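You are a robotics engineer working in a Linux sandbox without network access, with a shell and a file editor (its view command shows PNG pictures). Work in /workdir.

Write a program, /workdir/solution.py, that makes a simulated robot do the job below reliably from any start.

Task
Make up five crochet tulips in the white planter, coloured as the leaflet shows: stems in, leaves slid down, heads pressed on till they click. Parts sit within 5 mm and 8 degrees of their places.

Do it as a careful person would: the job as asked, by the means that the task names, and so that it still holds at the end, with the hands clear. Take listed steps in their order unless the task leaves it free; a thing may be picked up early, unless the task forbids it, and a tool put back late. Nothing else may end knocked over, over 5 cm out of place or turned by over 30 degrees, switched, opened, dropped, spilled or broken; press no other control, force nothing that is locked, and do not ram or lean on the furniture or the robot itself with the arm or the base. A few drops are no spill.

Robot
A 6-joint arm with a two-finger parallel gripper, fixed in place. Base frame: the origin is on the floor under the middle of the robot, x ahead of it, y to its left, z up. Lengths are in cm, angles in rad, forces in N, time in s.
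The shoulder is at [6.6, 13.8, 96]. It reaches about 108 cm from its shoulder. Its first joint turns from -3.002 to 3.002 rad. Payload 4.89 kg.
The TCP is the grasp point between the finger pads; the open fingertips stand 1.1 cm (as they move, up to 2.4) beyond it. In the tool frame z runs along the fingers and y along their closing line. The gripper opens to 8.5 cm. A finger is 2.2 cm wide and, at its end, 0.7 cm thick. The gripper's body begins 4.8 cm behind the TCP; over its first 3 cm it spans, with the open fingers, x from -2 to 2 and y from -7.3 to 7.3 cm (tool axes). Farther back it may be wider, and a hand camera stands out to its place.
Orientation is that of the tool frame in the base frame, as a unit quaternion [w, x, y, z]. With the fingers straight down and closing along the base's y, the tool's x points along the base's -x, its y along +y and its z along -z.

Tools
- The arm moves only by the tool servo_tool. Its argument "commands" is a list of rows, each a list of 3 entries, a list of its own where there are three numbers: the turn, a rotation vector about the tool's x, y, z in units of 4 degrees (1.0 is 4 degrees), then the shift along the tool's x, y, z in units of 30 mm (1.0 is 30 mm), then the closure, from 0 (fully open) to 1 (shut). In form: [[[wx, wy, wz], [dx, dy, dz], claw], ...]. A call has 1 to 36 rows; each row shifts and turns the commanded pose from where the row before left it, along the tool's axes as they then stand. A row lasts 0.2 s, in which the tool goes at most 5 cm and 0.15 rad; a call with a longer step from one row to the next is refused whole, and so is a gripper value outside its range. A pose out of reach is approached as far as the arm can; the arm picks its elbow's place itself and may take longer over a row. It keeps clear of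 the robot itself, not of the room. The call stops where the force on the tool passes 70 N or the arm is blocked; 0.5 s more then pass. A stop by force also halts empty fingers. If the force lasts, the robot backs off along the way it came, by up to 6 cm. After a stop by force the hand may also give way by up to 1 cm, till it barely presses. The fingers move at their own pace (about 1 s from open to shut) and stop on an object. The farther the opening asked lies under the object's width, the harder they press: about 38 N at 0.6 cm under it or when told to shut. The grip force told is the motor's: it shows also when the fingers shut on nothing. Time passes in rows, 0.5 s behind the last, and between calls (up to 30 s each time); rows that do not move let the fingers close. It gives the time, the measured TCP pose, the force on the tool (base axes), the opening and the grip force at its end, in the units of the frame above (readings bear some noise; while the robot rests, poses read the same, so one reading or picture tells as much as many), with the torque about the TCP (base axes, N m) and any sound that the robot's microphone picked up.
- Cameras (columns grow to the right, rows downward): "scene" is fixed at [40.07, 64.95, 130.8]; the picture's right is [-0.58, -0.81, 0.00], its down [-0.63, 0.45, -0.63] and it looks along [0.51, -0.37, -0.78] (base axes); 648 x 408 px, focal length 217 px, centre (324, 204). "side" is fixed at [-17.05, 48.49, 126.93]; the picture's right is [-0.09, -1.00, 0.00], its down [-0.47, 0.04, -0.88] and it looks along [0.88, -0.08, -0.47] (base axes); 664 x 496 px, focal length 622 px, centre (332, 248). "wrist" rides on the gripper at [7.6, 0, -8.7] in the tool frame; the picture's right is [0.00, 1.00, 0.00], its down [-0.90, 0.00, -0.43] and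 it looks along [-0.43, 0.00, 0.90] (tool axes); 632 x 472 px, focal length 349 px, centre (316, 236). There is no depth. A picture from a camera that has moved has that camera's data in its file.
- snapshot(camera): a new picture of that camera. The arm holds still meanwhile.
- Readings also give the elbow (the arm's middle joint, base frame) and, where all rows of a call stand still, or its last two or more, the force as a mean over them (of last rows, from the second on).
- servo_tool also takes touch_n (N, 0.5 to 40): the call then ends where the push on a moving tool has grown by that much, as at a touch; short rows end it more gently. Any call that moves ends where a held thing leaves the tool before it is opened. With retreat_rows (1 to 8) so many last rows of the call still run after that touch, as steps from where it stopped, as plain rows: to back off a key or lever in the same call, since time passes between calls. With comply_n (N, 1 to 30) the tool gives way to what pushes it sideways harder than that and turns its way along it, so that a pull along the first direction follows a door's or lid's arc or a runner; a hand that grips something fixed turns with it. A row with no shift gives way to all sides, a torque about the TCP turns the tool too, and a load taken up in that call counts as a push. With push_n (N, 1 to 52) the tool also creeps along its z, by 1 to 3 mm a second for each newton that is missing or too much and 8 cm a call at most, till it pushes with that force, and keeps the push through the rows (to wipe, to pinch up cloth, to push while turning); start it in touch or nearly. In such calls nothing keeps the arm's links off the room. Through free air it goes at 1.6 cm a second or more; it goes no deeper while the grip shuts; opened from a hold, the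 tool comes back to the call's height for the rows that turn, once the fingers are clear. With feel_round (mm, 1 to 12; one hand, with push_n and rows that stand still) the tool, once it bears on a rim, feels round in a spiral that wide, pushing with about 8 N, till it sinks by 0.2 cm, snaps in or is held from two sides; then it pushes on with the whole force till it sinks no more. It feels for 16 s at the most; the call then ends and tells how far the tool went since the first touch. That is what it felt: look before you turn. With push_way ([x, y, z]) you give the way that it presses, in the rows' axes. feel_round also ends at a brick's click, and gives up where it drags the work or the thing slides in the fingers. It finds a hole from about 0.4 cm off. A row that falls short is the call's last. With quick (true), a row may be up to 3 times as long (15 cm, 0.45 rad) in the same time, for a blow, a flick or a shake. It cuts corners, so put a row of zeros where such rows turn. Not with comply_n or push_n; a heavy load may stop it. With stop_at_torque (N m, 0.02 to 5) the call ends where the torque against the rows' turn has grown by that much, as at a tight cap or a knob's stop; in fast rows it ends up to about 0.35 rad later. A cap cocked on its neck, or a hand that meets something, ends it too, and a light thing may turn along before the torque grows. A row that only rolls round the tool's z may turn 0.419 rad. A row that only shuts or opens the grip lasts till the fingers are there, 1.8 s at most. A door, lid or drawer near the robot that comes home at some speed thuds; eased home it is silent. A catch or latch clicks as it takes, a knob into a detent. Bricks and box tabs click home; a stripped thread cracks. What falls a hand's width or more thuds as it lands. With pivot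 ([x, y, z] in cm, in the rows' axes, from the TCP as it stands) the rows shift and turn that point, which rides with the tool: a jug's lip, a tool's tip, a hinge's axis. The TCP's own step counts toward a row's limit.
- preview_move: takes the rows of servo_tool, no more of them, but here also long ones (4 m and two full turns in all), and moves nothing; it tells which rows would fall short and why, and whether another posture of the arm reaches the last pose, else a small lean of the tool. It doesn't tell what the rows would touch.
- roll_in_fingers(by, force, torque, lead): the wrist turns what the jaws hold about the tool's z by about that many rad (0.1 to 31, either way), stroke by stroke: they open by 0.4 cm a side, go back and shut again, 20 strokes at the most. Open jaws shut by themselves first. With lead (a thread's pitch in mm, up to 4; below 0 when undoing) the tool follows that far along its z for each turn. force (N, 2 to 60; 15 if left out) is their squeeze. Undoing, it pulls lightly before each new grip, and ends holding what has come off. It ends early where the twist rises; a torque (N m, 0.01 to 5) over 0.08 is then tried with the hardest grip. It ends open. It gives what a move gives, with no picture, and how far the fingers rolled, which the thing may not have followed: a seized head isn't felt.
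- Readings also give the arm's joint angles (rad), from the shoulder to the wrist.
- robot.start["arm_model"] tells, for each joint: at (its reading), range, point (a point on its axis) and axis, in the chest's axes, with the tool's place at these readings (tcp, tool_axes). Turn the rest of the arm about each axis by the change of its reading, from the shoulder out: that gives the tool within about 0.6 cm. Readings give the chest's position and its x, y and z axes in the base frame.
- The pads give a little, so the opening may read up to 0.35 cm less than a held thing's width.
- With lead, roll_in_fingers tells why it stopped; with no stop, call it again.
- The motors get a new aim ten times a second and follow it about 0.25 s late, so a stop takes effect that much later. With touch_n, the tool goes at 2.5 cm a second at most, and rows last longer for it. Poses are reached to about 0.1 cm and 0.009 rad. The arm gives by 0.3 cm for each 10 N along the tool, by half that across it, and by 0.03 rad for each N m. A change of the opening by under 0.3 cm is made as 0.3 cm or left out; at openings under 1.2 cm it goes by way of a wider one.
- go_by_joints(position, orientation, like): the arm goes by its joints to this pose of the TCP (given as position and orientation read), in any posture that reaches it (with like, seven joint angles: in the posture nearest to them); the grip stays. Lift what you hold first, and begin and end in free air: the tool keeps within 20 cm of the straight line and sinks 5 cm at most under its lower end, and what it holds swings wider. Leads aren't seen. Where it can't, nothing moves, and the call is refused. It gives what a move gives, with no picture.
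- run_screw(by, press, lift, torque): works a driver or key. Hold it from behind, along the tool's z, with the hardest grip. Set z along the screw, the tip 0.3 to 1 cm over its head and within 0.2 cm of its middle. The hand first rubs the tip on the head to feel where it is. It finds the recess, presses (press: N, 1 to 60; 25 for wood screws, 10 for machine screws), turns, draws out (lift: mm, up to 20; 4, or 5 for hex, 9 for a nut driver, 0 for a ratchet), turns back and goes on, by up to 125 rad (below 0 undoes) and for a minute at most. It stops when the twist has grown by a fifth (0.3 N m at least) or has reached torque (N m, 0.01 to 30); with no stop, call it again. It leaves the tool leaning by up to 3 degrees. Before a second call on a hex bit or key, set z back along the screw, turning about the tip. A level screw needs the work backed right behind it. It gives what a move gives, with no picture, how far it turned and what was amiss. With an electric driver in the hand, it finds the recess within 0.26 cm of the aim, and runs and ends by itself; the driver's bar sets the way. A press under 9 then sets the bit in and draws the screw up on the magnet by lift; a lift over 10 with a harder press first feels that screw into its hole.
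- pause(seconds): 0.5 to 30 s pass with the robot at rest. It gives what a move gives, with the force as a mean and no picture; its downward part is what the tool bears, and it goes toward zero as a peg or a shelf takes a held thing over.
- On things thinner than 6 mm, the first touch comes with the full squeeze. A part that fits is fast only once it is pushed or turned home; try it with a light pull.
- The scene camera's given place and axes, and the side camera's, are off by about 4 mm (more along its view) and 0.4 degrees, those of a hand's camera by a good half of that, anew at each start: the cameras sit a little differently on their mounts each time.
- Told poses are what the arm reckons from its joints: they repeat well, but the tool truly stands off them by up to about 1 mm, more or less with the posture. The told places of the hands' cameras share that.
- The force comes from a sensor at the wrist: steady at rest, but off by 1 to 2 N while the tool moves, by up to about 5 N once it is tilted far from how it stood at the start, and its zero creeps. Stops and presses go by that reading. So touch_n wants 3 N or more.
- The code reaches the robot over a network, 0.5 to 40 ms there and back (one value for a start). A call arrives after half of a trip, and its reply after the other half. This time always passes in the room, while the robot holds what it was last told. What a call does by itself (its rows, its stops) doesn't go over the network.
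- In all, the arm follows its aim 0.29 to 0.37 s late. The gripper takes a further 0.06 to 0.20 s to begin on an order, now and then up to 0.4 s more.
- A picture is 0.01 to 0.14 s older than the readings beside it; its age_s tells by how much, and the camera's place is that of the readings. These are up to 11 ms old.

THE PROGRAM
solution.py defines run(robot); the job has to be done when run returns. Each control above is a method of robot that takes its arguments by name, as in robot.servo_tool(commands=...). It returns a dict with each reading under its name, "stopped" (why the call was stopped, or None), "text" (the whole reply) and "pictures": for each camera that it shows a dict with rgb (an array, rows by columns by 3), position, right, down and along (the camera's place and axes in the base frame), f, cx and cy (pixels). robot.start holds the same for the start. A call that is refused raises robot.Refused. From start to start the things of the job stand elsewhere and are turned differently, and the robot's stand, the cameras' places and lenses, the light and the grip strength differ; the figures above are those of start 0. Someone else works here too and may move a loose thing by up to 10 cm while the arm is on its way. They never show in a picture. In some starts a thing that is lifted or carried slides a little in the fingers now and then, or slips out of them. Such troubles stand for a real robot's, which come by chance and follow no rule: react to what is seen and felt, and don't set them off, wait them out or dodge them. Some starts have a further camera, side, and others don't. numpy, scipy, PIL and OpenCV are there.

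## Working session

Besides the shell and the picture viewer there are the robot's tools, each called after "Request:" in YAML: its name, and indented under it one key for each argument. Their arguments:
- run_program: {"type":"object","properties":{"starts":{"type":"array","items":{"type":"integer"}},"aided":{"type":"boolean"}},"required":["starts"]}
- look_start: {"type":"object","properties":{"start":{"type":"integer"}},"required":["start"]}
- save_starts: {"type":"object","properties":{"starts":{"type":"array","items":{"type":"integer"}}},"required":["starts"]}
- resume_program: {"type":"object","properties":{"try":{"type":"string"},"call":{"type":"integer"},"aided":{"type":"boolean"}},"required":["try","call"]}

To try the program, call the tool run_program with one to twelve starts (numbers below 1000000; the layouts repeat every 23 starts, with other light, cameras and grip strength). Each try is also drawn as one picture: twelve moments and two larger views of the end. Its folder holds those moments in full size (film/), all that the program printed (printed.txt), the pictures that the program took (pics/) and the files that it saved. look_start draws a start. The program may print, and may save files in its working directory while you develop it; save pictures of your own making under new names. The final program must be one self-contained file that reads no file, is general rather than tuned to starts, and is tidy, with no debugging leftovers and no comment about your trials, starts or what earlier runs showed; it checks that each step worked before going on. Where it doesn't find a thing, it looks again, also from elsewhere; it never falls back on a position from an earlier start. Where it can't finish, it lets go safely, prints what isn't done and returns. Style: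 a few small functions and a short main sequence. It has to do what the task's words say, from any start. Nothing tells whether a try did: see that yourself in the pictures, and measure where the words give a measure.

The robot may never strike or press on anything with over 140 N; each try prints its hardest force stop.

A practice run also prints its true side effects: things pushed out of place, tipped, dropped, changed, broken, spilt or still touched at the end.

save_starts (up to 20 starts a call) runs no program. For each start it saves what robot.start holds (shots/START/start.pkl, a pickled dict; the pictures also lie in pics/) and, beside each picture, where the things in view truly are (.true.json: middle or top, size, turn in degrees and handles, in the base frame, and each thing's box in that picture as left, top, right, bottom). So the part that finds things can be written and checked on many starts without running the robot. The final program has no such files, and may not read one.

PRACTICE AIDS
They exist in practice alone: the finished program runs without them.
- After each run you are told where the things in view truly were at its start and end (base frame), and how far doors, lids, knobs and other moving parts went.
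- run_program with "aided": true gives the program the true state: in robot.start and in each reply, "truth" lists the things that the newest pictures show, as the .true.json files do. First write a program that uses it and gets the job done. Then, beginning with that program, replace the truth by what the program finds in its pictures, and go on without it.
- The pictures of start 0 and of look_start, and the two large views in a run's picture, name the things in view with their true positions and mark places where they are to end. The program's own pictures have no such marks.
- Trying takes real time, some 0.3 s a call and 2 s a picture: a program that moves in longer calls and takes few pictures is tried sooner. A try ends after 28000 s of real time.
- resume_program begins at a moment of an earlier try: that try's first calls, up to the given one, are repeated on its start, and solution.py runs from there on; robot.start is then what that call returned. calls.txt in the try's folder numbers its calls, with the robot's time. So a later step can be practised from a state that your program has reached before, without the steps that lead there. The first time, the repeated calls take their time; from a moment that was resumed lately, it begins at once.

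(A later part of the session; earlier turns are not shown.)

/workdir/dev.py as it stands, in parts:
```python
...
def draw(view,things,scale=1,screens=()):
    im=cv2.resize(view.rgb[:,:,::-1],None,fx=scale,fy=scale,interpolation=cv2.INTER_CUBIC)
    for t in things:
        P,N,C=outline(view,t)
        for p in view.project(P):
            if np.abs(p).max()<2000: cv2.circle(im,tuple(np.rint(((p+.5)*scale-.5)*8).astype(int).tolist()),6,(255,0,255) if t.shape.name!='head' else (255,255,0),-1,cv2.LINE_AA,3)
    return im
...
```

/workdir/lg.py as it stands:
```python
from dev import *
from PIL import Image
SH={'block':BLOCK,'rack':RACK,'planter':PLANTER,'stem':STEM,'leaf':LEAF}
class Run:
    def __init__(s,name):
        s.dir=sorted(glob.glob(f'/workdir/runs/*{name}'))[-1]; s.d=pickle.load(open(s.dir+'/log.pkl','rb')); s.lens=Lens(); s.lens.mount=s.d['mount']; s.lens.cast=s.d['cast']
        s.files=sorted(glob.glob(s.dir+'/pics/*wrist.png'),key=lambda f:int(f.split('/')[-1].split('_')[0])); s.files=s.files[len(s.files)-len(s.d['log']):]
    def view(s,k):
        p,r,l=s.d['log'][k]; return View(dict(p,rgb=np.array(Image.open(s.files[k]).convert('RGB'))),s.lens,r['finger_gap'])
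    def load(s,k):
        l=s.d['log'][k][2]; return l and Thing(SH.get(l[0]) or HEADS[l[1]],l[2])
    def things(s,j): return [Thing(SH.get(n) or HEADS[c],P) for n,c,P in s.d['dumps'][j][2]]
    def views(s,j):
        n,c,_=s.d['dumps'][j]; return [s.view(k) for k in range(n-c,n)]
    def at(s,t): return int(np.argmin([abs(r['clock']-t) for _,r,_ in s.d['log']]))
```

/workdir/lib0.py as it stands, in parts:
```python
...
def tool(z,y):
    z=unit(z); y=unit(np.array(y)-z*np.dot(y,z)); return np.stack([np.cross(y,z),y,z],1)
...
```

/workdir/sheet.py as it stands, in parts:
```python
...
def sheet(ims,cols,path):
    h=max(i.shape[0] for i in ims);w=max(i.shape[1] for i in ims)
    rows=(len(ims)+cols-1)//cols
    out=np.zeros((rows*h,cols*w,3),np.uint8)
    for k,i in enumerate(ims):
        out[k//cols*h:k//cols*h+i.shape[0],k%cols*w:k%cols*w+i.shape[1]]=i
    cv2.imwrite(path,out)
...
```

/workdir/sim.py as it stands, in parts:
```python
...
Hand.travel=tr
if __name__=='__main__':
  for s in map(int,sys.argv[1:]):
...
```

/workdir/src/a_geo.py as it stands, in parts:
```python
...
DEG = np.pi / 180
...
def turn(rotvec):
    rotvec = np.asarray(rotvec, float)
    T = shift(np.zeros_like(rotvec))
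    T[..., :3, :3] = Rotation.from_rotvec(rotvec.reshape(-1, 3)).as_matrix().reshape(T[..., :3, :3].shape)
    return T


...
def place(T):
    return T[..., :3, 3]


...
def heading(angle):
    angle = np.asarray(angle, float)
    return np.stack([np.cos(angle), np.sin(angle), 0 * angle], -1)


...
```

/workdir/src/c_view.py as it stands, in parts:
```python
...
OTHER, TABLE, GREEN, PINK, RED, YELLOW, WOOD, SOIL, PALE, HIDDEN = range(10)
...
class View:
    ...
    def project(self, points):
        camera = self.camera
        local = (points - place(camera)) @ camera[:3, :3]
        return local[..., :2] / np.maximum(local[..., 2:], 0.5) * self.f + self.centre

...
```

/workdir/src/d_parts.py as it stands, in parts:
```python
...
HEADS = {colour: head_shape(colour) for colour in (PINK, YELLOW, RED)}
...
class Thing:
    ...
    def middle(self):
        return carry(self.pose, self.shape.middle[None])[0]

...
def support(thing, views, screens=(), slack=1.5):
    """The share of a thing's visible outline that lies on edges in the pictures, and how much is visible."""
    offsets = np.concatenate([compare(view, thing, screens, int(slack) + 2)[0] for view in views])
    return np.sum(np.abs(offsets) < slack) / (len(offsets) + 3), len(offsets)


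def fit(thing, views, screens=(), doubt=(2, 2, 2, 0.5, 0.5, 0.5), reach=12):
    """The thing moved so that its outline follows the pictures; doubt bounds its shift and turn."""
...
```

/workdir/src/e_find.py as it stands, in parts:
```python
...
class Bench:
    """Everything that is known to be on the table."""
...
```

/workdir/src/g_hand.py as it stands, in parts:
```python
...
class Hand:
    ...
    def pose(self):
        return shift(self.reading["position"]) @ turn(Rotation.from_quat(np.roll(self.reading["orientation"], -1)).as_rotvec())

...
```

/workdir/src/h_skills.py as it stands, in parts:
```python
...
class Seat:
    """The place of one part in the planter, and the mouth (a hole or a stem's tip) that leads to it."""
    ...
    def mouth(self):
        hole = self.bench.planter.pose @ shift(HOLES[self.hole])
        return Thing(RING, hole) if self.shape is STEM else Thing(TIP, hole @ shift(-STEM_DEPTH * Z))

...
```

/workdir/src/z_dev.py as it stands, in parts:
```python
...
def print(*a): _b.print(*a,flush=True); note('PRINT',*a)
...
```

View /workdir/v/a.png

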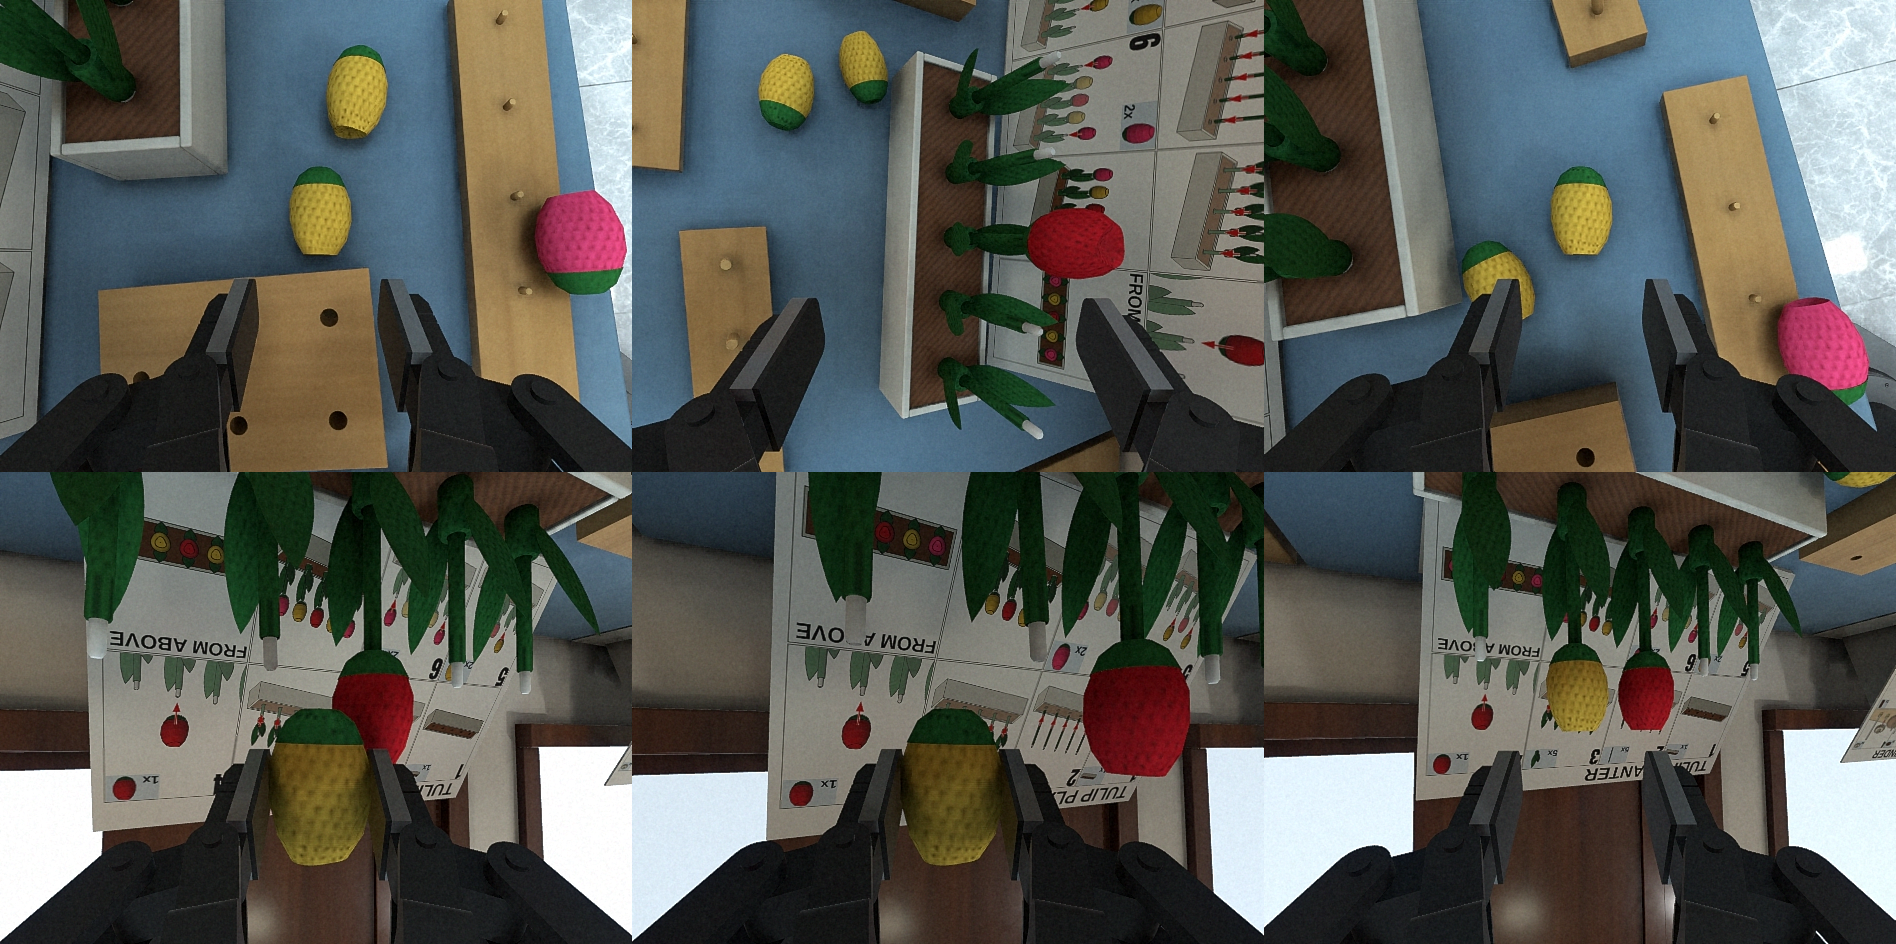

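```bash
cd /workdir && grep -v "row stem" runs/019_start5/notes.txt | cut -c1-140 | awk '/PLACE leaf 0/{p=1} p' | head -130
```

```text
PLACE leaf 0 grip 57 [1.46 1.73 1.  ] t 656.6
 look leaf [ 58.37 -91.88  75.36] [ 0.   -0.19 -0.02] [ 0.91 65.  ]
 grasp 0.2 29.2 [ 0.04  0.04 -0.06] [2.6, 0.8, 0.8]
 load [-0.01  0.24  0.54] [-2.49  0.22 -4.59] [  0.86 184.  ]
 mouth [0.08 0.05 0.03] [ 0.66 44.  ] [0.03 0.02 0.05]
 peck [0. 0.] [-0.07  0.03 -2.21] [1.6, -0.3, 1.5] 
 home [ 0.02 -0.01 -0.25] [1.6, -0.5, 1.6] 
 left [ 0.09 -0.07 -0.04] [-0.27  0.15 -6.09] [ 0.78 47.  ]
MEND leaf 0 18 5.614189506576235 t 698.0
 look leaf [ 59.9  -60.72  80.61] [ 0.08 -0.02 -0.01] [ 0.69 86.  ]
 grasp 0.09 28.2 [ 0.06 -0.04 -0.18] [1.2, 0.5, -0.7]
 home [-0.02  0.05  0.01] [1.6, 1.2, 4.6] 
 left [-0.    0.03 -0.06] [ 0.58  0.38 -4.53] [ 0.8 86. ]
PLACE head 2 grip 9 [0.67 0.43 0.07] t 715.8
 look head [ 43.25 -33.8   75.79] [-0.04 -0.05 -0.03] [ 0.87 57.  ]
 grasp 3.49 35.9 [0.01 0.01 0.01] [2.9, -0.5, 2.6]
 load [-0.06  0.1  -0.  ] [ 0.14  0.56 -0.21] [  0.78 135.  ]
 mouth [-0.18  0.15  0.06] [  0.53 122.  ] [0.03 0.02 0.02]
 peck [0. 0.] [ 0.05 -0.   -0.67] [5.4, 0.2, 2.8] 
 press 6 [-0.01  0.02  0.17] [5.7, -0.1, 4.3] 
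 press 12 [-0.04  0.1   0.05] [6.2, -0.7, 4.4] snap
 left [0.3  0.06 0.17] [0.12 0.72 1.64] [ 0.84 55.  ]
PLACE head 1 grip 25 [1.92 0.44 0.47] t 758.1
 look head [ 48.37 -32.88  75.77] [-0.06 -0.11 -0.02] [ 0.76 43.  ]
 grasp 3.43 35.9 [ 0.17 -0.08 -0.13] [0.6, 0.3, -0.6]
 load [-0.04  0.04  0.11] [-0.93 -1.42 -1.95] [ 0.68 97.  ]
 mouth [-0.11  0.04  0.02] [ 0.39 38.  ] [0.02 0.01 0.06]
 peck [0. 0.] [ 0.01  0.01 -0.84] [5.1, -0.1, 3.0] snap
 press 6 [-0.02 -0.01  0.09] [4.8, -0.7, 4.9] 
 press 12 [-0.09 -0.   -0.04] [5.4, -1.4, 4.3] snap
 left [ 0.04  0.01 -0.01] [-0.16  0.06  3.9 ] [ 0.69 46.  ]
SHIFT head [ 43.01 -51.12  75.82] to [ 70.17 -35.7   77.25] 2.66 5 False 0.0
 look head [ 43.01 -51.12  75.82] [-0.07  0.09  0.01] [ 0.93 56.  ]
 grasp 3.49 35.9 [-0.06  0.04 -0.03] [1.5, 0.1, 1.3]
 load [ 0.12  0.07 -0.01] [0.   0.43 0.37] [ 0.83 69.  ]
 down [0.02 0.02 0.05]
 left [ 0.16 -0.11 -0.01] [ 0.16 -0.05  0.55] [ 0.95 56.  ]
PLACE head 3 grip 11 [0.65 0.65 0.13] t 838.6
 look head [ 70.38 -35.67  75.74] [-0.02  0.1  -0.03] [ 0.91 54.  ]
 grasp 3.43 35.6 [ 0.02  0.03 -0.04] [2.3, -1.2, 2.8]
 load [-0.04  0.11  0.07] [ 0.5   0.39 -1.04] [  0.92 117.  ]
 mouth [-0.1   0.   -0.01] [ 0.53 75.  ] [0.01 0.03 0.03]
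 peck [0. 0.] [ 0.04 -0.03 -0.65] [3.2, -0.2, 0.6] snap
 press 6 [-0.01 -0.04  0.22] [2.8, 0.3, 2.1] 
 press 12 [-0.08  0.07  0.09] [2.7, 0.4, 13.2] snap
 left [ 0.14 -0.03  0.13] [-0.07  0.03  4.27] [ 0.43 55.  ]
PLACE head 4 grip 23 [1.14 1.43 0.53] t 874.4
 look head [ 57.14 -35.11  75.71] [-0.22 -0.1   0.02] [ 0.76 39.  ]
 grasp 3.55 35.3 [-0.51 -0.09 -0.28] [0.9, 0.5, -1.5]
PRINT Looking again: there is no clear way
  row leaf [10.26 -0.08  5.19] [ 0.   -0.08 -3.16] 0.77 0.01
  row leaf [5.08 0.   5.24] [ 0.52 -0.55 -2.93] 0.74 0.02
  row leaf [-0.12 -0.02  5.21] [ 0.72 -0.7   4.53] 0.75 0.03
  row leaf [-5.34 -0.    5.27] [ 0.75 -0.43 -2.81] 0.8 0.0
  row leaf [-10.51  -0.08   5.2 ] [-0.11 -0.42  3.55] 0.88 0.01
  row head [-0.08 -0.04 14.72] [ 0.16 -0.83 -2.67] 0.68 0.0
  row head [-5.26 -0.01 14.72] [ 0.23 -0.22  3.28] 0.64 0.0
  row head [ 5.09 -0.14 14.69] [-0.31 -0.01  5.6 ] 0.61 0.0
STUDY pic 99 18 things; weakest [0.09 0.11 0.21]
 load [ 0.3   0.19 -0.09] [1.15 0.11 0.71] [ 0.8 91. ]
 mouth [-0.32 -0.4  -0.  ] [ 0.2 27. ] [0.03 0.03 0.06]
 peck [0. 0.] [-0.    0.04  0.06] [3.1, -0.4, 1.4] snap
 peck [-0.09  0.08] [-0.1   0.03  0.07] [3.3, -0.2, 1.5] snap
 peck [ 0.01 -0.17] [ 0.01 -0.17  0.03] [3.0, 0.0, 1.4] snap
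 peck [0.13 0.16] [0.1  0.17 0.05] [3.7, -0.6, 1.8] snap
 peck [-0.24 -0.04] [-0.23  0.01  0.05] [3.0, -0.1, 1.0] snap
 peck [ 0.23 -0.14] [ 0.25 -0.15  0.05] [3.0, -0.3, 1.1] snap
 peck [-0.08  0.28] [-0.02  0.28  0.06] [3.1, -0.1, 1.5] snap
 peck [-0.15 -0.28] [-0.18 -0.3   0.06] [3.1, 0.4, 1.7] snap
 peck [0.32 0.12] [0.35 0.1  0.07] [3.3, -0.4, 1.2] snap
 peck [-0.33  0.14] [-0.28  0.2   0.05] [3.4, 0.1, 1.9] snap
 peck [ 0.16 -0.34] [ 0.19 -0.43 -0.18] [3.2, -0.1, 1.2] snap
 peck [0.12 0.38] [0.11 0.43 0.05] [3.1, -0.3, 1.7] snap
 peck [-0.36 -0.21] [-0.36 -0.21  0.06] [3.3, -0.1, 1.6] snap
 peck [ 0.42 -0.09] [ 0.38 -0.12 -0.08] [3.8, -0.5, 1.4] snap
 peck [-0.26  0.37] [-0.26  0.37 -0.75] [3.2, 0.1, 0.9] snap
 press 6 [-0.08 -0.22  0.22] [3.6, -0.3, 2.9] 
 press 12 [-0.02 -0.1   0.05] [3.3, -0.9, 13.2] snap
 left [-0.24  0.01 -0.03] [-0.05 -0.37  0.79] [ 0.73 41.  ]
PLACE head 0 grip 9 [0.63 0.44 0.07] t 1027.2
 look head [ 42.94 -59.5   75.77] [-0.09 -0.09  0.  ] [ 0.93 57.  ]
 grasp 3.52 35.6 [-0.07  0.05 -0.03] [2.4, -0.3, 1.5]
 load [0.01 0.12 0.12] [0.17 0.4  0.15] [  0.87 139.  ]
 mouth [-0.07  0.24  0.05] [  0.58 122.  ] [0.02 0.02 0.02]
 peck [0. 0.] [-0.01  0.04 -0.7 ] [5.3, -0.6, 2.0] snap
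 press 6 [-0.06  0.05  0.03] [4.8, -1.2, 3.7] snap
 left [0.16 0.03 0.17] [-0.25  0.27 -4.44] [ 0.83 55.  ]
  row leaf [10.31 -0.06  5.37] [ 0.29 -0.42  0.94] 0.86 0.0
  row leaf [5.19 0.01 5.14] [-0.26 -0.6   0.36] 0.82 0.0
  row leaf [-0.08 -0.02  5.17] [ 0.6  -0.61  0.18] 0.82 0.01
  row leaf [-5.25  0.01  5.21] [-0.03 -0.68  0.13] 0.87 0.0
  row leaf [-10.46  -0.04   5.18] [-0.01 -0.28  0.28] 0.85 0.0
  row head [-0.06  0.03 14.69] [ 0.63 -1.09  5.55] 0.68 0.0
  row head [-5.26  0.01 14.7 ] [ 0.56 -0.02  6.17] 0.66 0.0
  row head [ 5.15  0.02 14.67] [ 0.37 -0.14 -1.04] 0.58 0.0
  row head [10.27 -0.29 14.72] [-1.48  0.75 -1.79] 0.67 0.0
  row head [-10.51  -0.07  14.71] [ 0.71 -0.03  1.23] 0.63 0.0
STUDY pic 116 19 things; weakest [0.04 0.07 0.12]
END 1125.8
```

```bash
cd /workdir && for s in 25 44; do echo == $s; grep -v "row " runs/019_start$s/notes.txt | cut -c1-120 | grep -B4 -A3 "PRINT" | head -40; done
```

```text
== 25
 look head [ 43.36 -39.9   75.84] [ 0.02 -0.03 -0.01] [ 0.81 39.  ]
 grasp 3.51 37.2 [ 0.05 -0.17 -0.08] [0.2, 0.9, 1.5]
 load [-0.12  0.08  0.04] [0.38 1.4  0.59] [ 0.69 98.  ]
 mouth [-0.23 -0.08  0.  ] [ 0.11 32.  ] [0.04 0.03 0.06]
PRINT Looking again: the planter or its stem is not where it was
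STUDY pic 79 18 things; weakest [0.26 0.34 0.36]
 load [-0.04 -0.    0.02] [-0.19 -1.37 -0.7 ] [ 0.73 97.  ]
 mouth [ 0.35 -0.19  0.  ] [ 0.16 22.  ] [0.04 0.03 0.06]
PRINT Looking again: the planter or its stem is not where it was
STUDY pic 91 18 things; weakest [0.3  0.31 0.35]
 load [ 0.01  0.01 -0.01] [-0.27  0.82  0.3 ] [  0.66 100.  ]
 mouth [-0.23 -0.09  0.  ] [ 0.23 32.  ] [0.05 0.03 0.06]
== 44
 look head [ 14.93 -58.97  75.82] [ 0.01  0.02 -0.01] [ 0.8 46. ]
 grasp 3.43 32.5 [-0.01 -0.03  0.01] [-0.6, -0.1, 0.1]
 load [ 0.04 -0.04  0.14] [-1.34 -1.51 -1.85] [ 0.72 97.  ]
 mouth [ 0.03  0.29 -0.  ] [ 0.11 35.  ] [0.02 0.03 0.06]
PRINT Looking again: the planter or its stem is not where it was
STUDY pic 82 18 things; weakest [0.07 0.22 0.28]
 load [-0.03  0.    0.04] [-0.23 -0.74 -0.11] [ 0.73 99.  ]
 mouth [-0.09  0.87 -0.  ] [ 0.2 38. ] [0.02 0.03 0.06]
PRINT Looking again: the planter or its stem is not where it was
STUDY pic 93 18 things; weakest [0.1  0.19 0.3 ]
 load [0.2  0.02 1.15] [0.18 2.65 0.86] [ 0.81 88.  ]
 mouth [-0.09  0.94 -0.  ] [ 0.21 39.  ] [0.02 0.03 0.06]
PRINT Looking again: the planter or its stem is not where it was
STUDY pic 104 18 things; weakest [0.2  0.23 0.41]
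 load [-0.08 -0.01  0.12] [-0.04 -0.49  0.35] [ 0.78 42.  ]
 down [-0.02 -0.01  0.07]
```

```bash
cd /workdir && export OMP_NUM_THREADS=1 OPENBLAS_NUM_THREADS=1 && cat > t10.py <<'E'
from lg import *
def pairs(r):
    L=r.d['log']; out=[]
    for k in range(1,len(L)-1):
        if L[k][2] and L[k+1][2] and L[k][2][0]=='head' and np.linalg.norm(np.subtract(L[k][1]['position'],L[k+1][1]['position']))<10 and L[k+1][1]['clock']-L[k][1]['clock']<6 and not (out and out[-1]==k-1):
            out.append(k)
    return out
def planter_at(r,k):
    j=max(j for j,(n,c,_) in enumerate(r.d['dumps']) if n<=k); return r.things(j)[0]
def mouth_at(r,k):
    b=Bench(planter_at(r,k)); v=r.view(k+1); foot=place(v.tool@r.load(k).pose)
    seats=[Seat(b,HEADS[RED],h) for h in range(5)]
    v0=r.view(k); foot=(foot+place(v0.tool@r.load(k).pose))/2
    return min((s.mouth for s in seats),key=lambda m:np.linalg.norm((m.middle-foot)[:2]))
if __name__=='__main__':
  ims=[]
  for name in sys.argv[1:]:
    r=Run(name)
    for k in pairs(r):
        m=mouth_at(r,k); views=[r.view(k),r.view(k+1)]
        seen=fit(m,views,(),(0.25,0.25,0.06,0.003,0.003,0.003)); s=support(seen,views)
        print(name,k,seen.middle-m.middle,np.round(s,2))
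        if s[0]<0.35 and len(ims)<16:
            for v in views:
                u=np.rint(v.project(m.middle[None])[0]).astype(int); u=np.clip(u,60,[572,412])
                im=draw(v,[seen],3)[(u[1]-60)*3:(u[1]+60)*3,(u[0]-60)*3:(u[0]+60)*3].copy(); cv2.putText(im,f'{name[4:]} {k}',(5,20),0,.6,(0,255,255),2); ims.append(im)
  sheet(ims,4,'v/a.png')
E
python t10.py 019_start25 019_start44 019_start5 019_start8
```

```text
019_start25 55 [ 0.06 -0.01  0.  ] [ 0.5 41. ]
019_start25 59 [-0.29  0.02  0.01] [ 0.46 32.  ]
019_start25 63 [ 0.09 -0.07  0.1 ] [  0.62 143.  ]
019_start25 67 [-0.23 -0.08  0.  ] [ 0.11 32.  ]
019_start25 79 [ 0.35 -0.19  0.  ] [ 0.16 22.  ]
019_start25 91 [-0.23 -0.09  0.  ] [ 0.23 32.  ]
019_start25 93 [-0.02  0.42  0.01] [ 0.52 30.  ]
019_start25 97 [0.03 0.01 0.07] [  0.57 130.  ]
019_start44 52 [ 0.03 -0.1   0.02] [  0.73 147.  ]
019_start44 56 [-0.04 -0.24  0.02] [  0.59 125.  ]
019_start44 63 [0.02 0.01 0.02] [  0.69 150.  ]
019_start44 67 [ 0.08 -0.03  0.02] [ 0.51 38.  ]
019_start44 71 [ 0.03  0.29 -0.  ] [ 0.11 35.  ]
019_start44 82 [-0.09  0.87 -0.  ] [ 0.2 38. ]
019_start44 93 [-0.09  0.94 -0.  ] [ 0.21 39.  ]
019_start44 95 [ 0.07 -0.15  0.  ] [ 0.17 49.  ]
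019_start44 107 [-0.43 -0.02  0.02] [  0.37 150.  ]
019_start5 74 [-0.18  0.15  0.06] [  0.53 122.  ]
019_start5 78 [-0.11  0.04  0.02] [ 0.39 38.  ]
019_start5 85 [-0.1   0.15  0.04] [ 0.65 79.  ]
019_start5 99 [-0.32 -0.4  -0.  ] [ 0.2 27. ]
019_start5 103 [-0.07  0.24  0.05] [  0.58 122.  ]
019_start8 52 [ 0.01 -0.12  0.11] [  0.57 151.  ]
019_start8 67 [-0.04  0.38  0.05] [  0.33 126.  ]
019_start8 74 [-0.09 -0.31  0.08] [  0.61 136.  ]
019_start8 78 [-0.05  0.03  0.1 ] [ 0.84 96.  ]
019_start8 82 [ 0.05 -0.36  0.11] [  0.63 160.  ]
```

View /workdir/v/a.png

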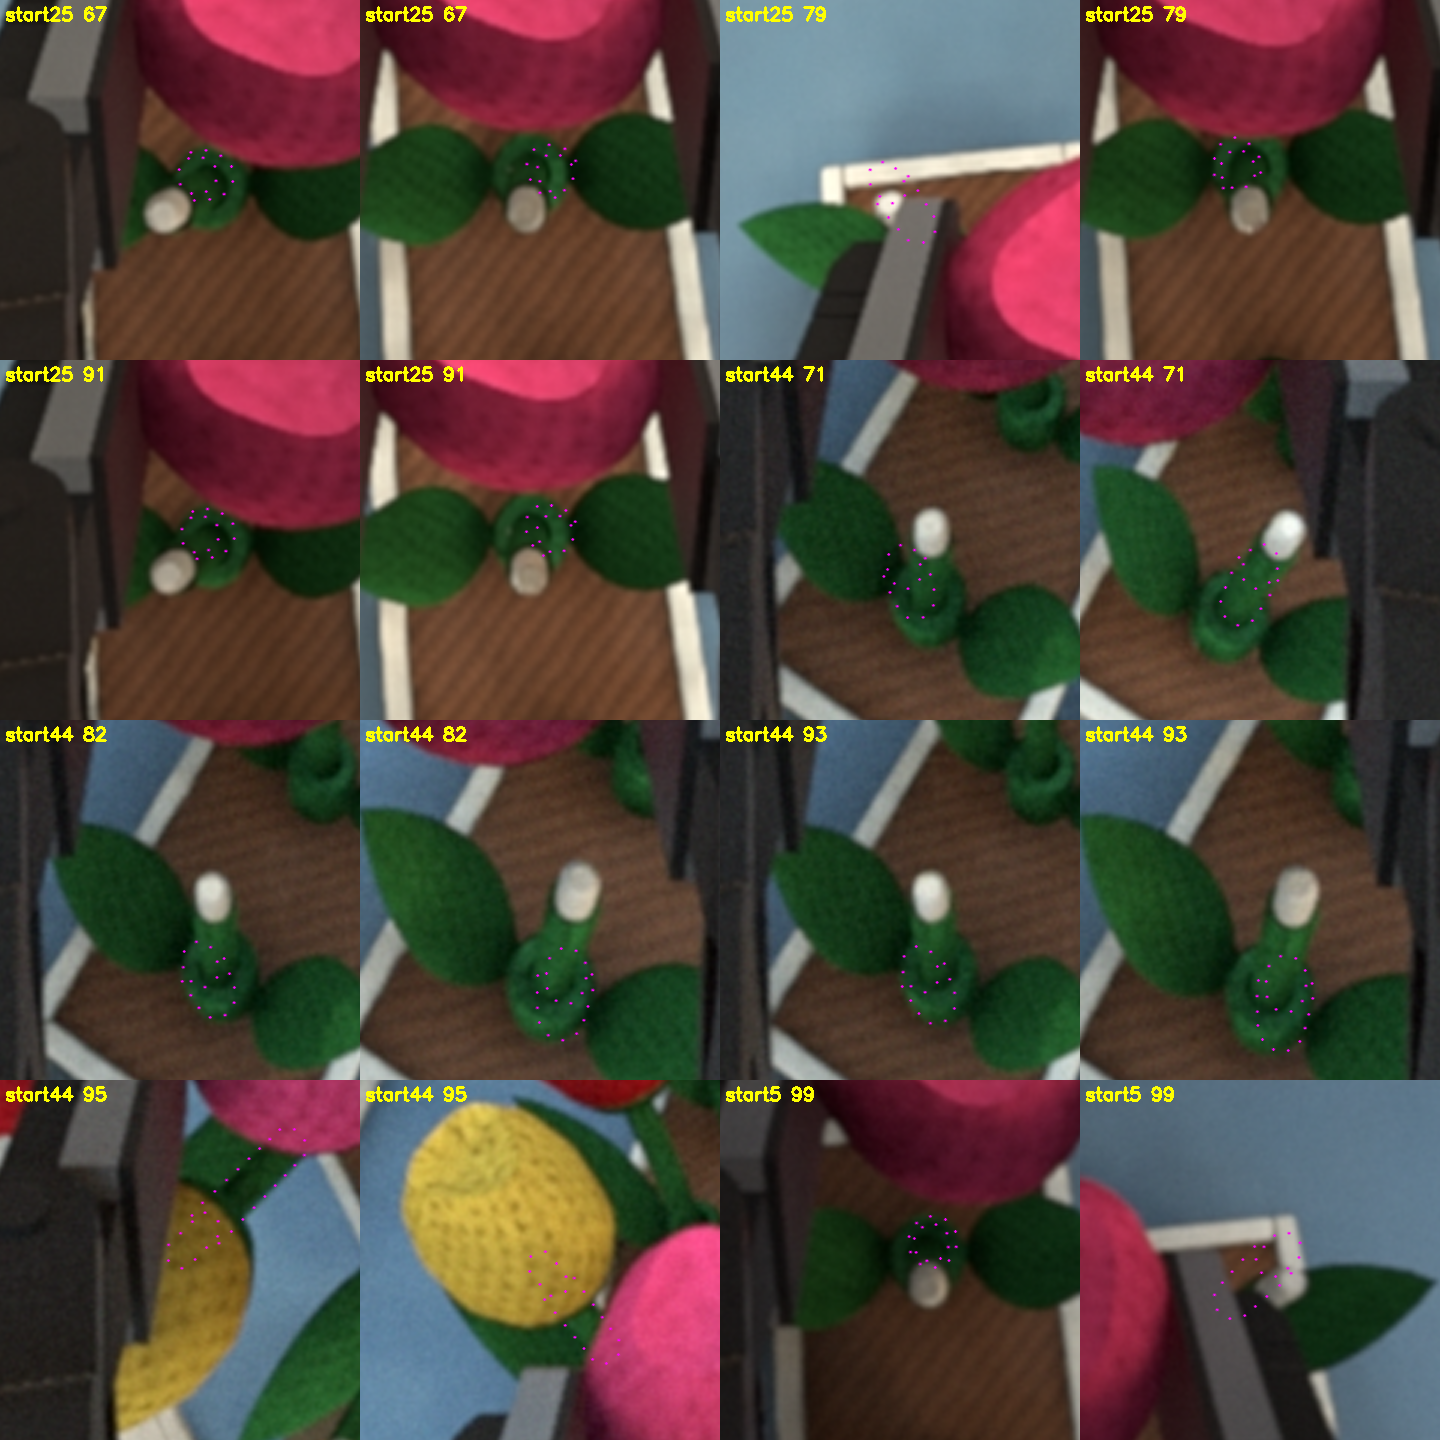

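```bash
cd /workdir && export OMP_NUM_THREADS=1 OPENBLAS_NUM_THREADS=1 && cat > t11.py <<'E'
from t10 import *
ims=[]
for name,ks in (('019_start25',(67,59,55)),('019_start44',(71,82,67)),('019_start5',(99,78)),('019_start8',(67,74))):
    r=Run(name)
    for k in ks:
        m=mouth_at(r,k); v=r.view(k)
        u0=v.project(m.middle[None])[0]; u=np.clip(np.rint(u0).astype(int),40,[592,432])
        sl=np.s_[(u[1]-40)*3:(u[1]+40)*3,(u[0]-40)*3:(u[0]+40)*3]
        im=draw(v,[m],3)[sl].copy(); cv2.putText(im,f'{name[4:]} {k}',(5,20),0,.6,(0,255,255),2); ims.append(im)
        ims.append(cv2.resize(PAL[v.labels][:,:,::-1],None,fx=3,fy=3,interpolation=cv2.INTER_NEAREST)[sl])
        print(name,k,u0,r.lens.cast)
sheet(ims,6,'v/a.png')
E
python t11.py
```

```text
019_start25 67 [282.57 361.33] [ 0.04 -0.1 ]
019_start25 59 [282.17 359.83] [ 0.04 -0.1 ]
019_start25 55 [272.66 382.36] [ 0.04 -0.1 ]
019_start44 71 [291.65 406.08] [-0.05 -0.01]
019_start44 82 [296.95 408.15] [-0.05 -0.01]
019_start44 67 [352.41 402.96] [-0.05 -0.01]
019_start5 99 [297.2  371.45] [ 0.03 -0.06]
019_start5 78 [271.7  381.16] [ 0.03 -0.06]
019_start8 67 [257.99 195.02] [-0.06 -0.02]
019_start8 74 [255.17 182.47] [-0.06 -0.02]
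```

View /workdir/v/a.png

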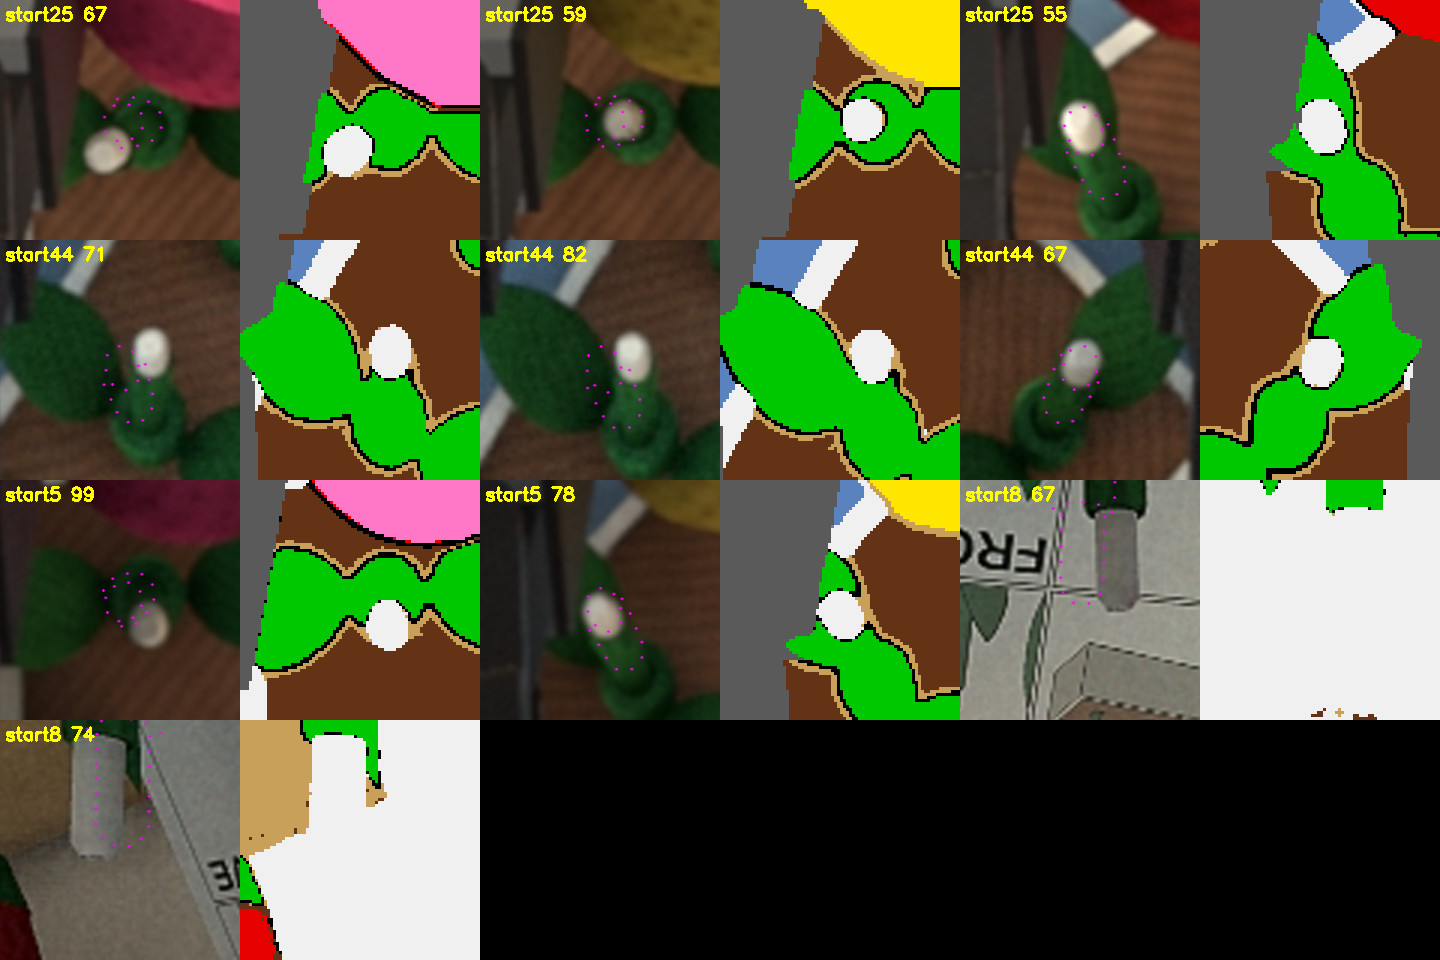

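```bash
cd /workdir && export OMP_NUM_THREADS=1 OPENBLAS_NUM_THREADS=1 && cat > t11.py <<'E'
from t10 import *
def find_mouth(mouth,views):
    leans=[angle*DEG*heading(2*np.pi*k/count) for angle,count in ((0,1),(1.1,6),(2.2,11)) for k in range(count)]
    fits=[fit(Thing(mouth.shape,mouth.pose@turn(lean)),views,(),(0.2,0.2,0.06,0.003,0.003,0.003),6) for lean in leans]
    return max(fits,key=lambda s:support(s,views)[0]-0.1*np.linalg.norm(s.middle-mouth.middle))
ims=[]
for name in sys.argv[1:]:
    r=Run(name)
    for k in pairs(r):
        m=mouth_at(r,k); views=[r.view(k),r.view(k+1)]
        old=fit(m,views,(),(0.25,0.25,0.06,0.003,0.003,0.003)); t=time.time(); seen=find_mouth(m,views); s=support(seen,views)
        print(name,k,old.middle-m.middle,np.round(support(old,views),2),'->',seen.middle-m.middle,np.round(s,2),round(time.time()-t,1))
        if (s[0]<0.4 or np.linalg.norm(old.middle-seen.middle)>0.2) and len(ims)<24:
            for v in views:
                u=np.rint(v.project(m.middle[None])[0]).astype(int); u=np.clip(u,45,[587,427])
                im=draw(v,[seen],3)[(u[1]-45)*3:(u[1]+45)*3,(u[0]-45)*3:(u[0]+45)*3].copy(); cv2.putText(im,f'{name[4:]} {k}',(5,20),0,.6,(0,255,255),2); ims.append(im)
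sheet(ims,6,'v/a.png')
E
python t11.py 019_start25 019_start44 019_start5 019_start8 019_start39 019_start4 019_start6 019_start7
```

```text
019_start25 55 [ 0.06 -0.01  0.  ] [ 0.5 41. ] -> [ 0.03 -0.02  0.  ] [ 0.55 39.  ] 0.1
019_start25 59 [-0.29  0.02  0.01] [ 0.46 32.  ] -> [-0.29  0.02  0.01] [ 0.47 33.  ] 0.2
019_start25 63 [ 0.09 -0.07  0.1 ] [  0.62 143.  ] -> [ 0.08 -0.07  0.1 ] [  0.64 143.  ] 0.2
019_start25 67 [-0.23 -0.08  0.  ] [ 0.11 32.  ] -> [0.28 0.4  0.01] [ 0.47 33.  ] 0.1
019_start25 79 [ 0.35 -0.19  0.  ] [ 0.16 22.  ] -> [ 0.23  0.42 -0.01] [ 0.36 22.  ] 0.1
019_start25 91 [-0.23 -0.09  0.  ] [ 0.23 32.  ] -> [0.23 0.42 0.01] [ 0.44 33.  ] 0.1
019_start25 93 [-0.02  0.42  0.01] [ 0.52 30.  ] -> [-0.05  0.41  0.02] [ 0.52 30.  ] 0.2
019_start25 97 [0.03 0.01 0.07] [  0.57 130.  ] -> [ 0.06 -0.05  0.08] [  0.54 130.  ] 0.2
019_start44 52 [ 0.03 -0.1   0.02] [  0.73 147.  ] -> [0.01 0.01 0.03] [  0.72 148.  ] 0.2
019_start44 56 [-0.04 -0.24  0.02] [  0.59 125.  ] -> [-0.02 -0.28  0.01] [  0.6 125. ] 0.2
019_start44 63 [0.02 0.01 0.02] [  0.69 150.  ] -> [-0.02 -0.    0.02] [  0.7 150. ] 0.2
019_start44 67 [ 0.08 -0.03  0.02] [ 0.51 38.  ] -> [ 0.06 -0.01  0.01] [ 0.51 38.  ] 0.2
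019_start44 71 [ 0.03  0.29 -0.  ] [ 0.11 35.  ] -> [-0.54 -0.12 -0.02] [ 0.53 33.  ] 0.1
019_start44 82 [-0.09  0.87 -0.  ] [ 0.2 38. ] -> [-0.54 -0.05  0.02] [ 0.56 40.  ] 0.2
019_start44 93 [-0.09  0.94 -0.  ] [ 0.21 39.  ] -> [-0.51 -0.04  0.02] [ 0.57 39.  ] 0.2
019_start44 95 [ 0.07 -0.15  0.  ] [ 0.17 49.  ] -> [ 0.07 -0.14  0.  ] [ 0.17 49.  ] 0.2
019_start44 107 [-0.43 -0.02  0.02] [  0.37 150.  ] -> [-0.51 -0.08  0.02] [  0.59 150.  ] 0.2
019_start5 74 [-0.18  0.15  0.06] [  0.53 122.  ] -> [-0.11  0.11  0.04] [  0.54 122.  ] 0.2
019_start5 78 [-0.11  0.04  0.02] [ 0.39 38.  ] -> [-0.08  0.04  0.01] [ 0.43 41.  ] 0.1
019_start5 85 [-0.1   0.15  0.04] [ 0.65 79.  ] -> [-0.14  0.02 -0.  ] [ 0.79 79.  ] 0.1
019_start5 99 [-0.32 -0.4  -0.  ] [ 0.2 27. ] -> [-0.5   0.18  0.03] [ 0.44 22.  ] 0.2
019_start5 103 [-0.07  0.24  0.05] [  0.58 122.  ] -> [-0.01  0.2   0.05] [  0.57 122.  ] 0.2
019_start8 52 [ 0.01 -0.12  0.11] [  0.57 151.  ] -> [-0.02 -0.08  0.11] [  0.58 150.  ] 0.2
019_start8 67 [-0.04  0.38  0.05] [  0.33 126.  ] -> [-0.28  0.38  0.09] [  0.51 127.  ] 0.3
019_start8 74 [-0.09 -0.31  0.08] [  0.61 136.  ] -> [-0.06 -0.43  0.07] [  0.61 136.  ] 0.3
019_start8 78 [-0.05  0.03  0.1 ] [ 0.84 96.  ] -> [-0.04 -0.05  0.05] [ 0.86 98.  ] 0.2
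019_start8 82 [ 0.05 -0.36  0.11] [  0.63 160.  ] -> [ 0.03 -0.36  0.11] [  0.63 160.  ] 0.2
019_start39 58 [-0.   -0.03 -0.14] [  0.66 141.  ] -> [ 0.   -0.03 -0.13] [  0.67 141.  ] 0.2
019_start39 62 [ 0.08 -0.31 -0.06] [  0.57 120.  ] -> [ 0.09 -0.31 -0.06] [  0.57 120.  ] 0.2
019_start39 66 [-0.06 -0.01 -0.13] [  0.69 141.  ] -> [-0.03 -0.05 -0.13] [  0.69 143.  ] 0.2
019_start39 70 [ 0.02 -0.08 -0.01] [ 0.45 99.  ] -> [-0.   -0.15 -0.  ] [ 0.48 98.  ] 0.2
019_start39 74 [ 0.06  0.04 -0.14] [  0.59 155.  ] -> [ 0.14  0.   -0.14] [  0.6 155. ] 0.2
019_start4 55 [ 0.06 -0.29  0.02] [  0.32 134.  ] -> [ 0.14 -0.3   0.01] [  0.33 135.  ] 0.2
019_start4 59 [-0.08  0.15  0.11] [  0.61 106.  ] -> [-0.14  0.19  0.09] [  0.63 105.  ] 0.2
019_start4 63 [0.03 0.01 0.01] [ 0.52 37.  ] -> [0.01 0.01 0.01] [ 0.55 37.  ] 0.1
019_start4 67 [0.05 0.11 0.09] [  0.53 148.  ] -> [0.1  0.1  0.09] [  0.54 148.  ] 0.2
019_start4 74 [0.08 0.14 0.07] [  0.61 106.  ] -> [0.07 0.23 0.04] [  0.62 108.  ] 0.2
019_start6 55 [-0.    0.06  0.15] [  0.62 151.  ] -> [0.03 0.02 0.15] [  0.62 151.  ] 0.2
019_start6 59 [0.38 0.3  0.03] [ 0.73 71.  ] -> [0.45 0.34 0.06] [ 0.85 71.  ] 0.2
019_start6 63 [0.05 0.02 0.16] [  0.55 151.  ] -> [ 0.08 -0.02  0.15] [  0.55 151.  ] 0.2
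019_start6 67 [0.4  0.41 0.12] [  0.52 120.  ] -> [0.33 0.39 0.12] [  0.52 120.  ] 0.2
019_start6 71 [0.22 0.01 0.15] [  0.6 160. ] -> [0.23 0.05 0.15] [  0.61 160.  ] 0.2
019_start7 61 [ 0.12 -0.24  0.12] [  0.52 142.  ] -> [ 0.08 -0.27  0.12] [  0.53 142.  ] 0.2
019_start7 65 [-0.13  0.09  0.06] [  0.51 121.  ] -> [-0.19  0.11  0.07] [  0.54 122.  ] 0.2
019_start7 69 [ 0.01 -0.09  0.12] [  0.63 144.  ] -> [ 0.01 -0.09  0.12] [  0.63 144.  ] 0.2
019_start7 73 [ 0.04 -0.    0.05] [  0.44 100.  ] -> [ 0.1  -0.02  0.03] [  0.47 100.  ] 0.2
019_start7 77 [-0.28 -0.05  0.12] [  0.5 147. ] -> [-0.38 -0.07  0.12] [  0.53 147.  ] 0.2
```

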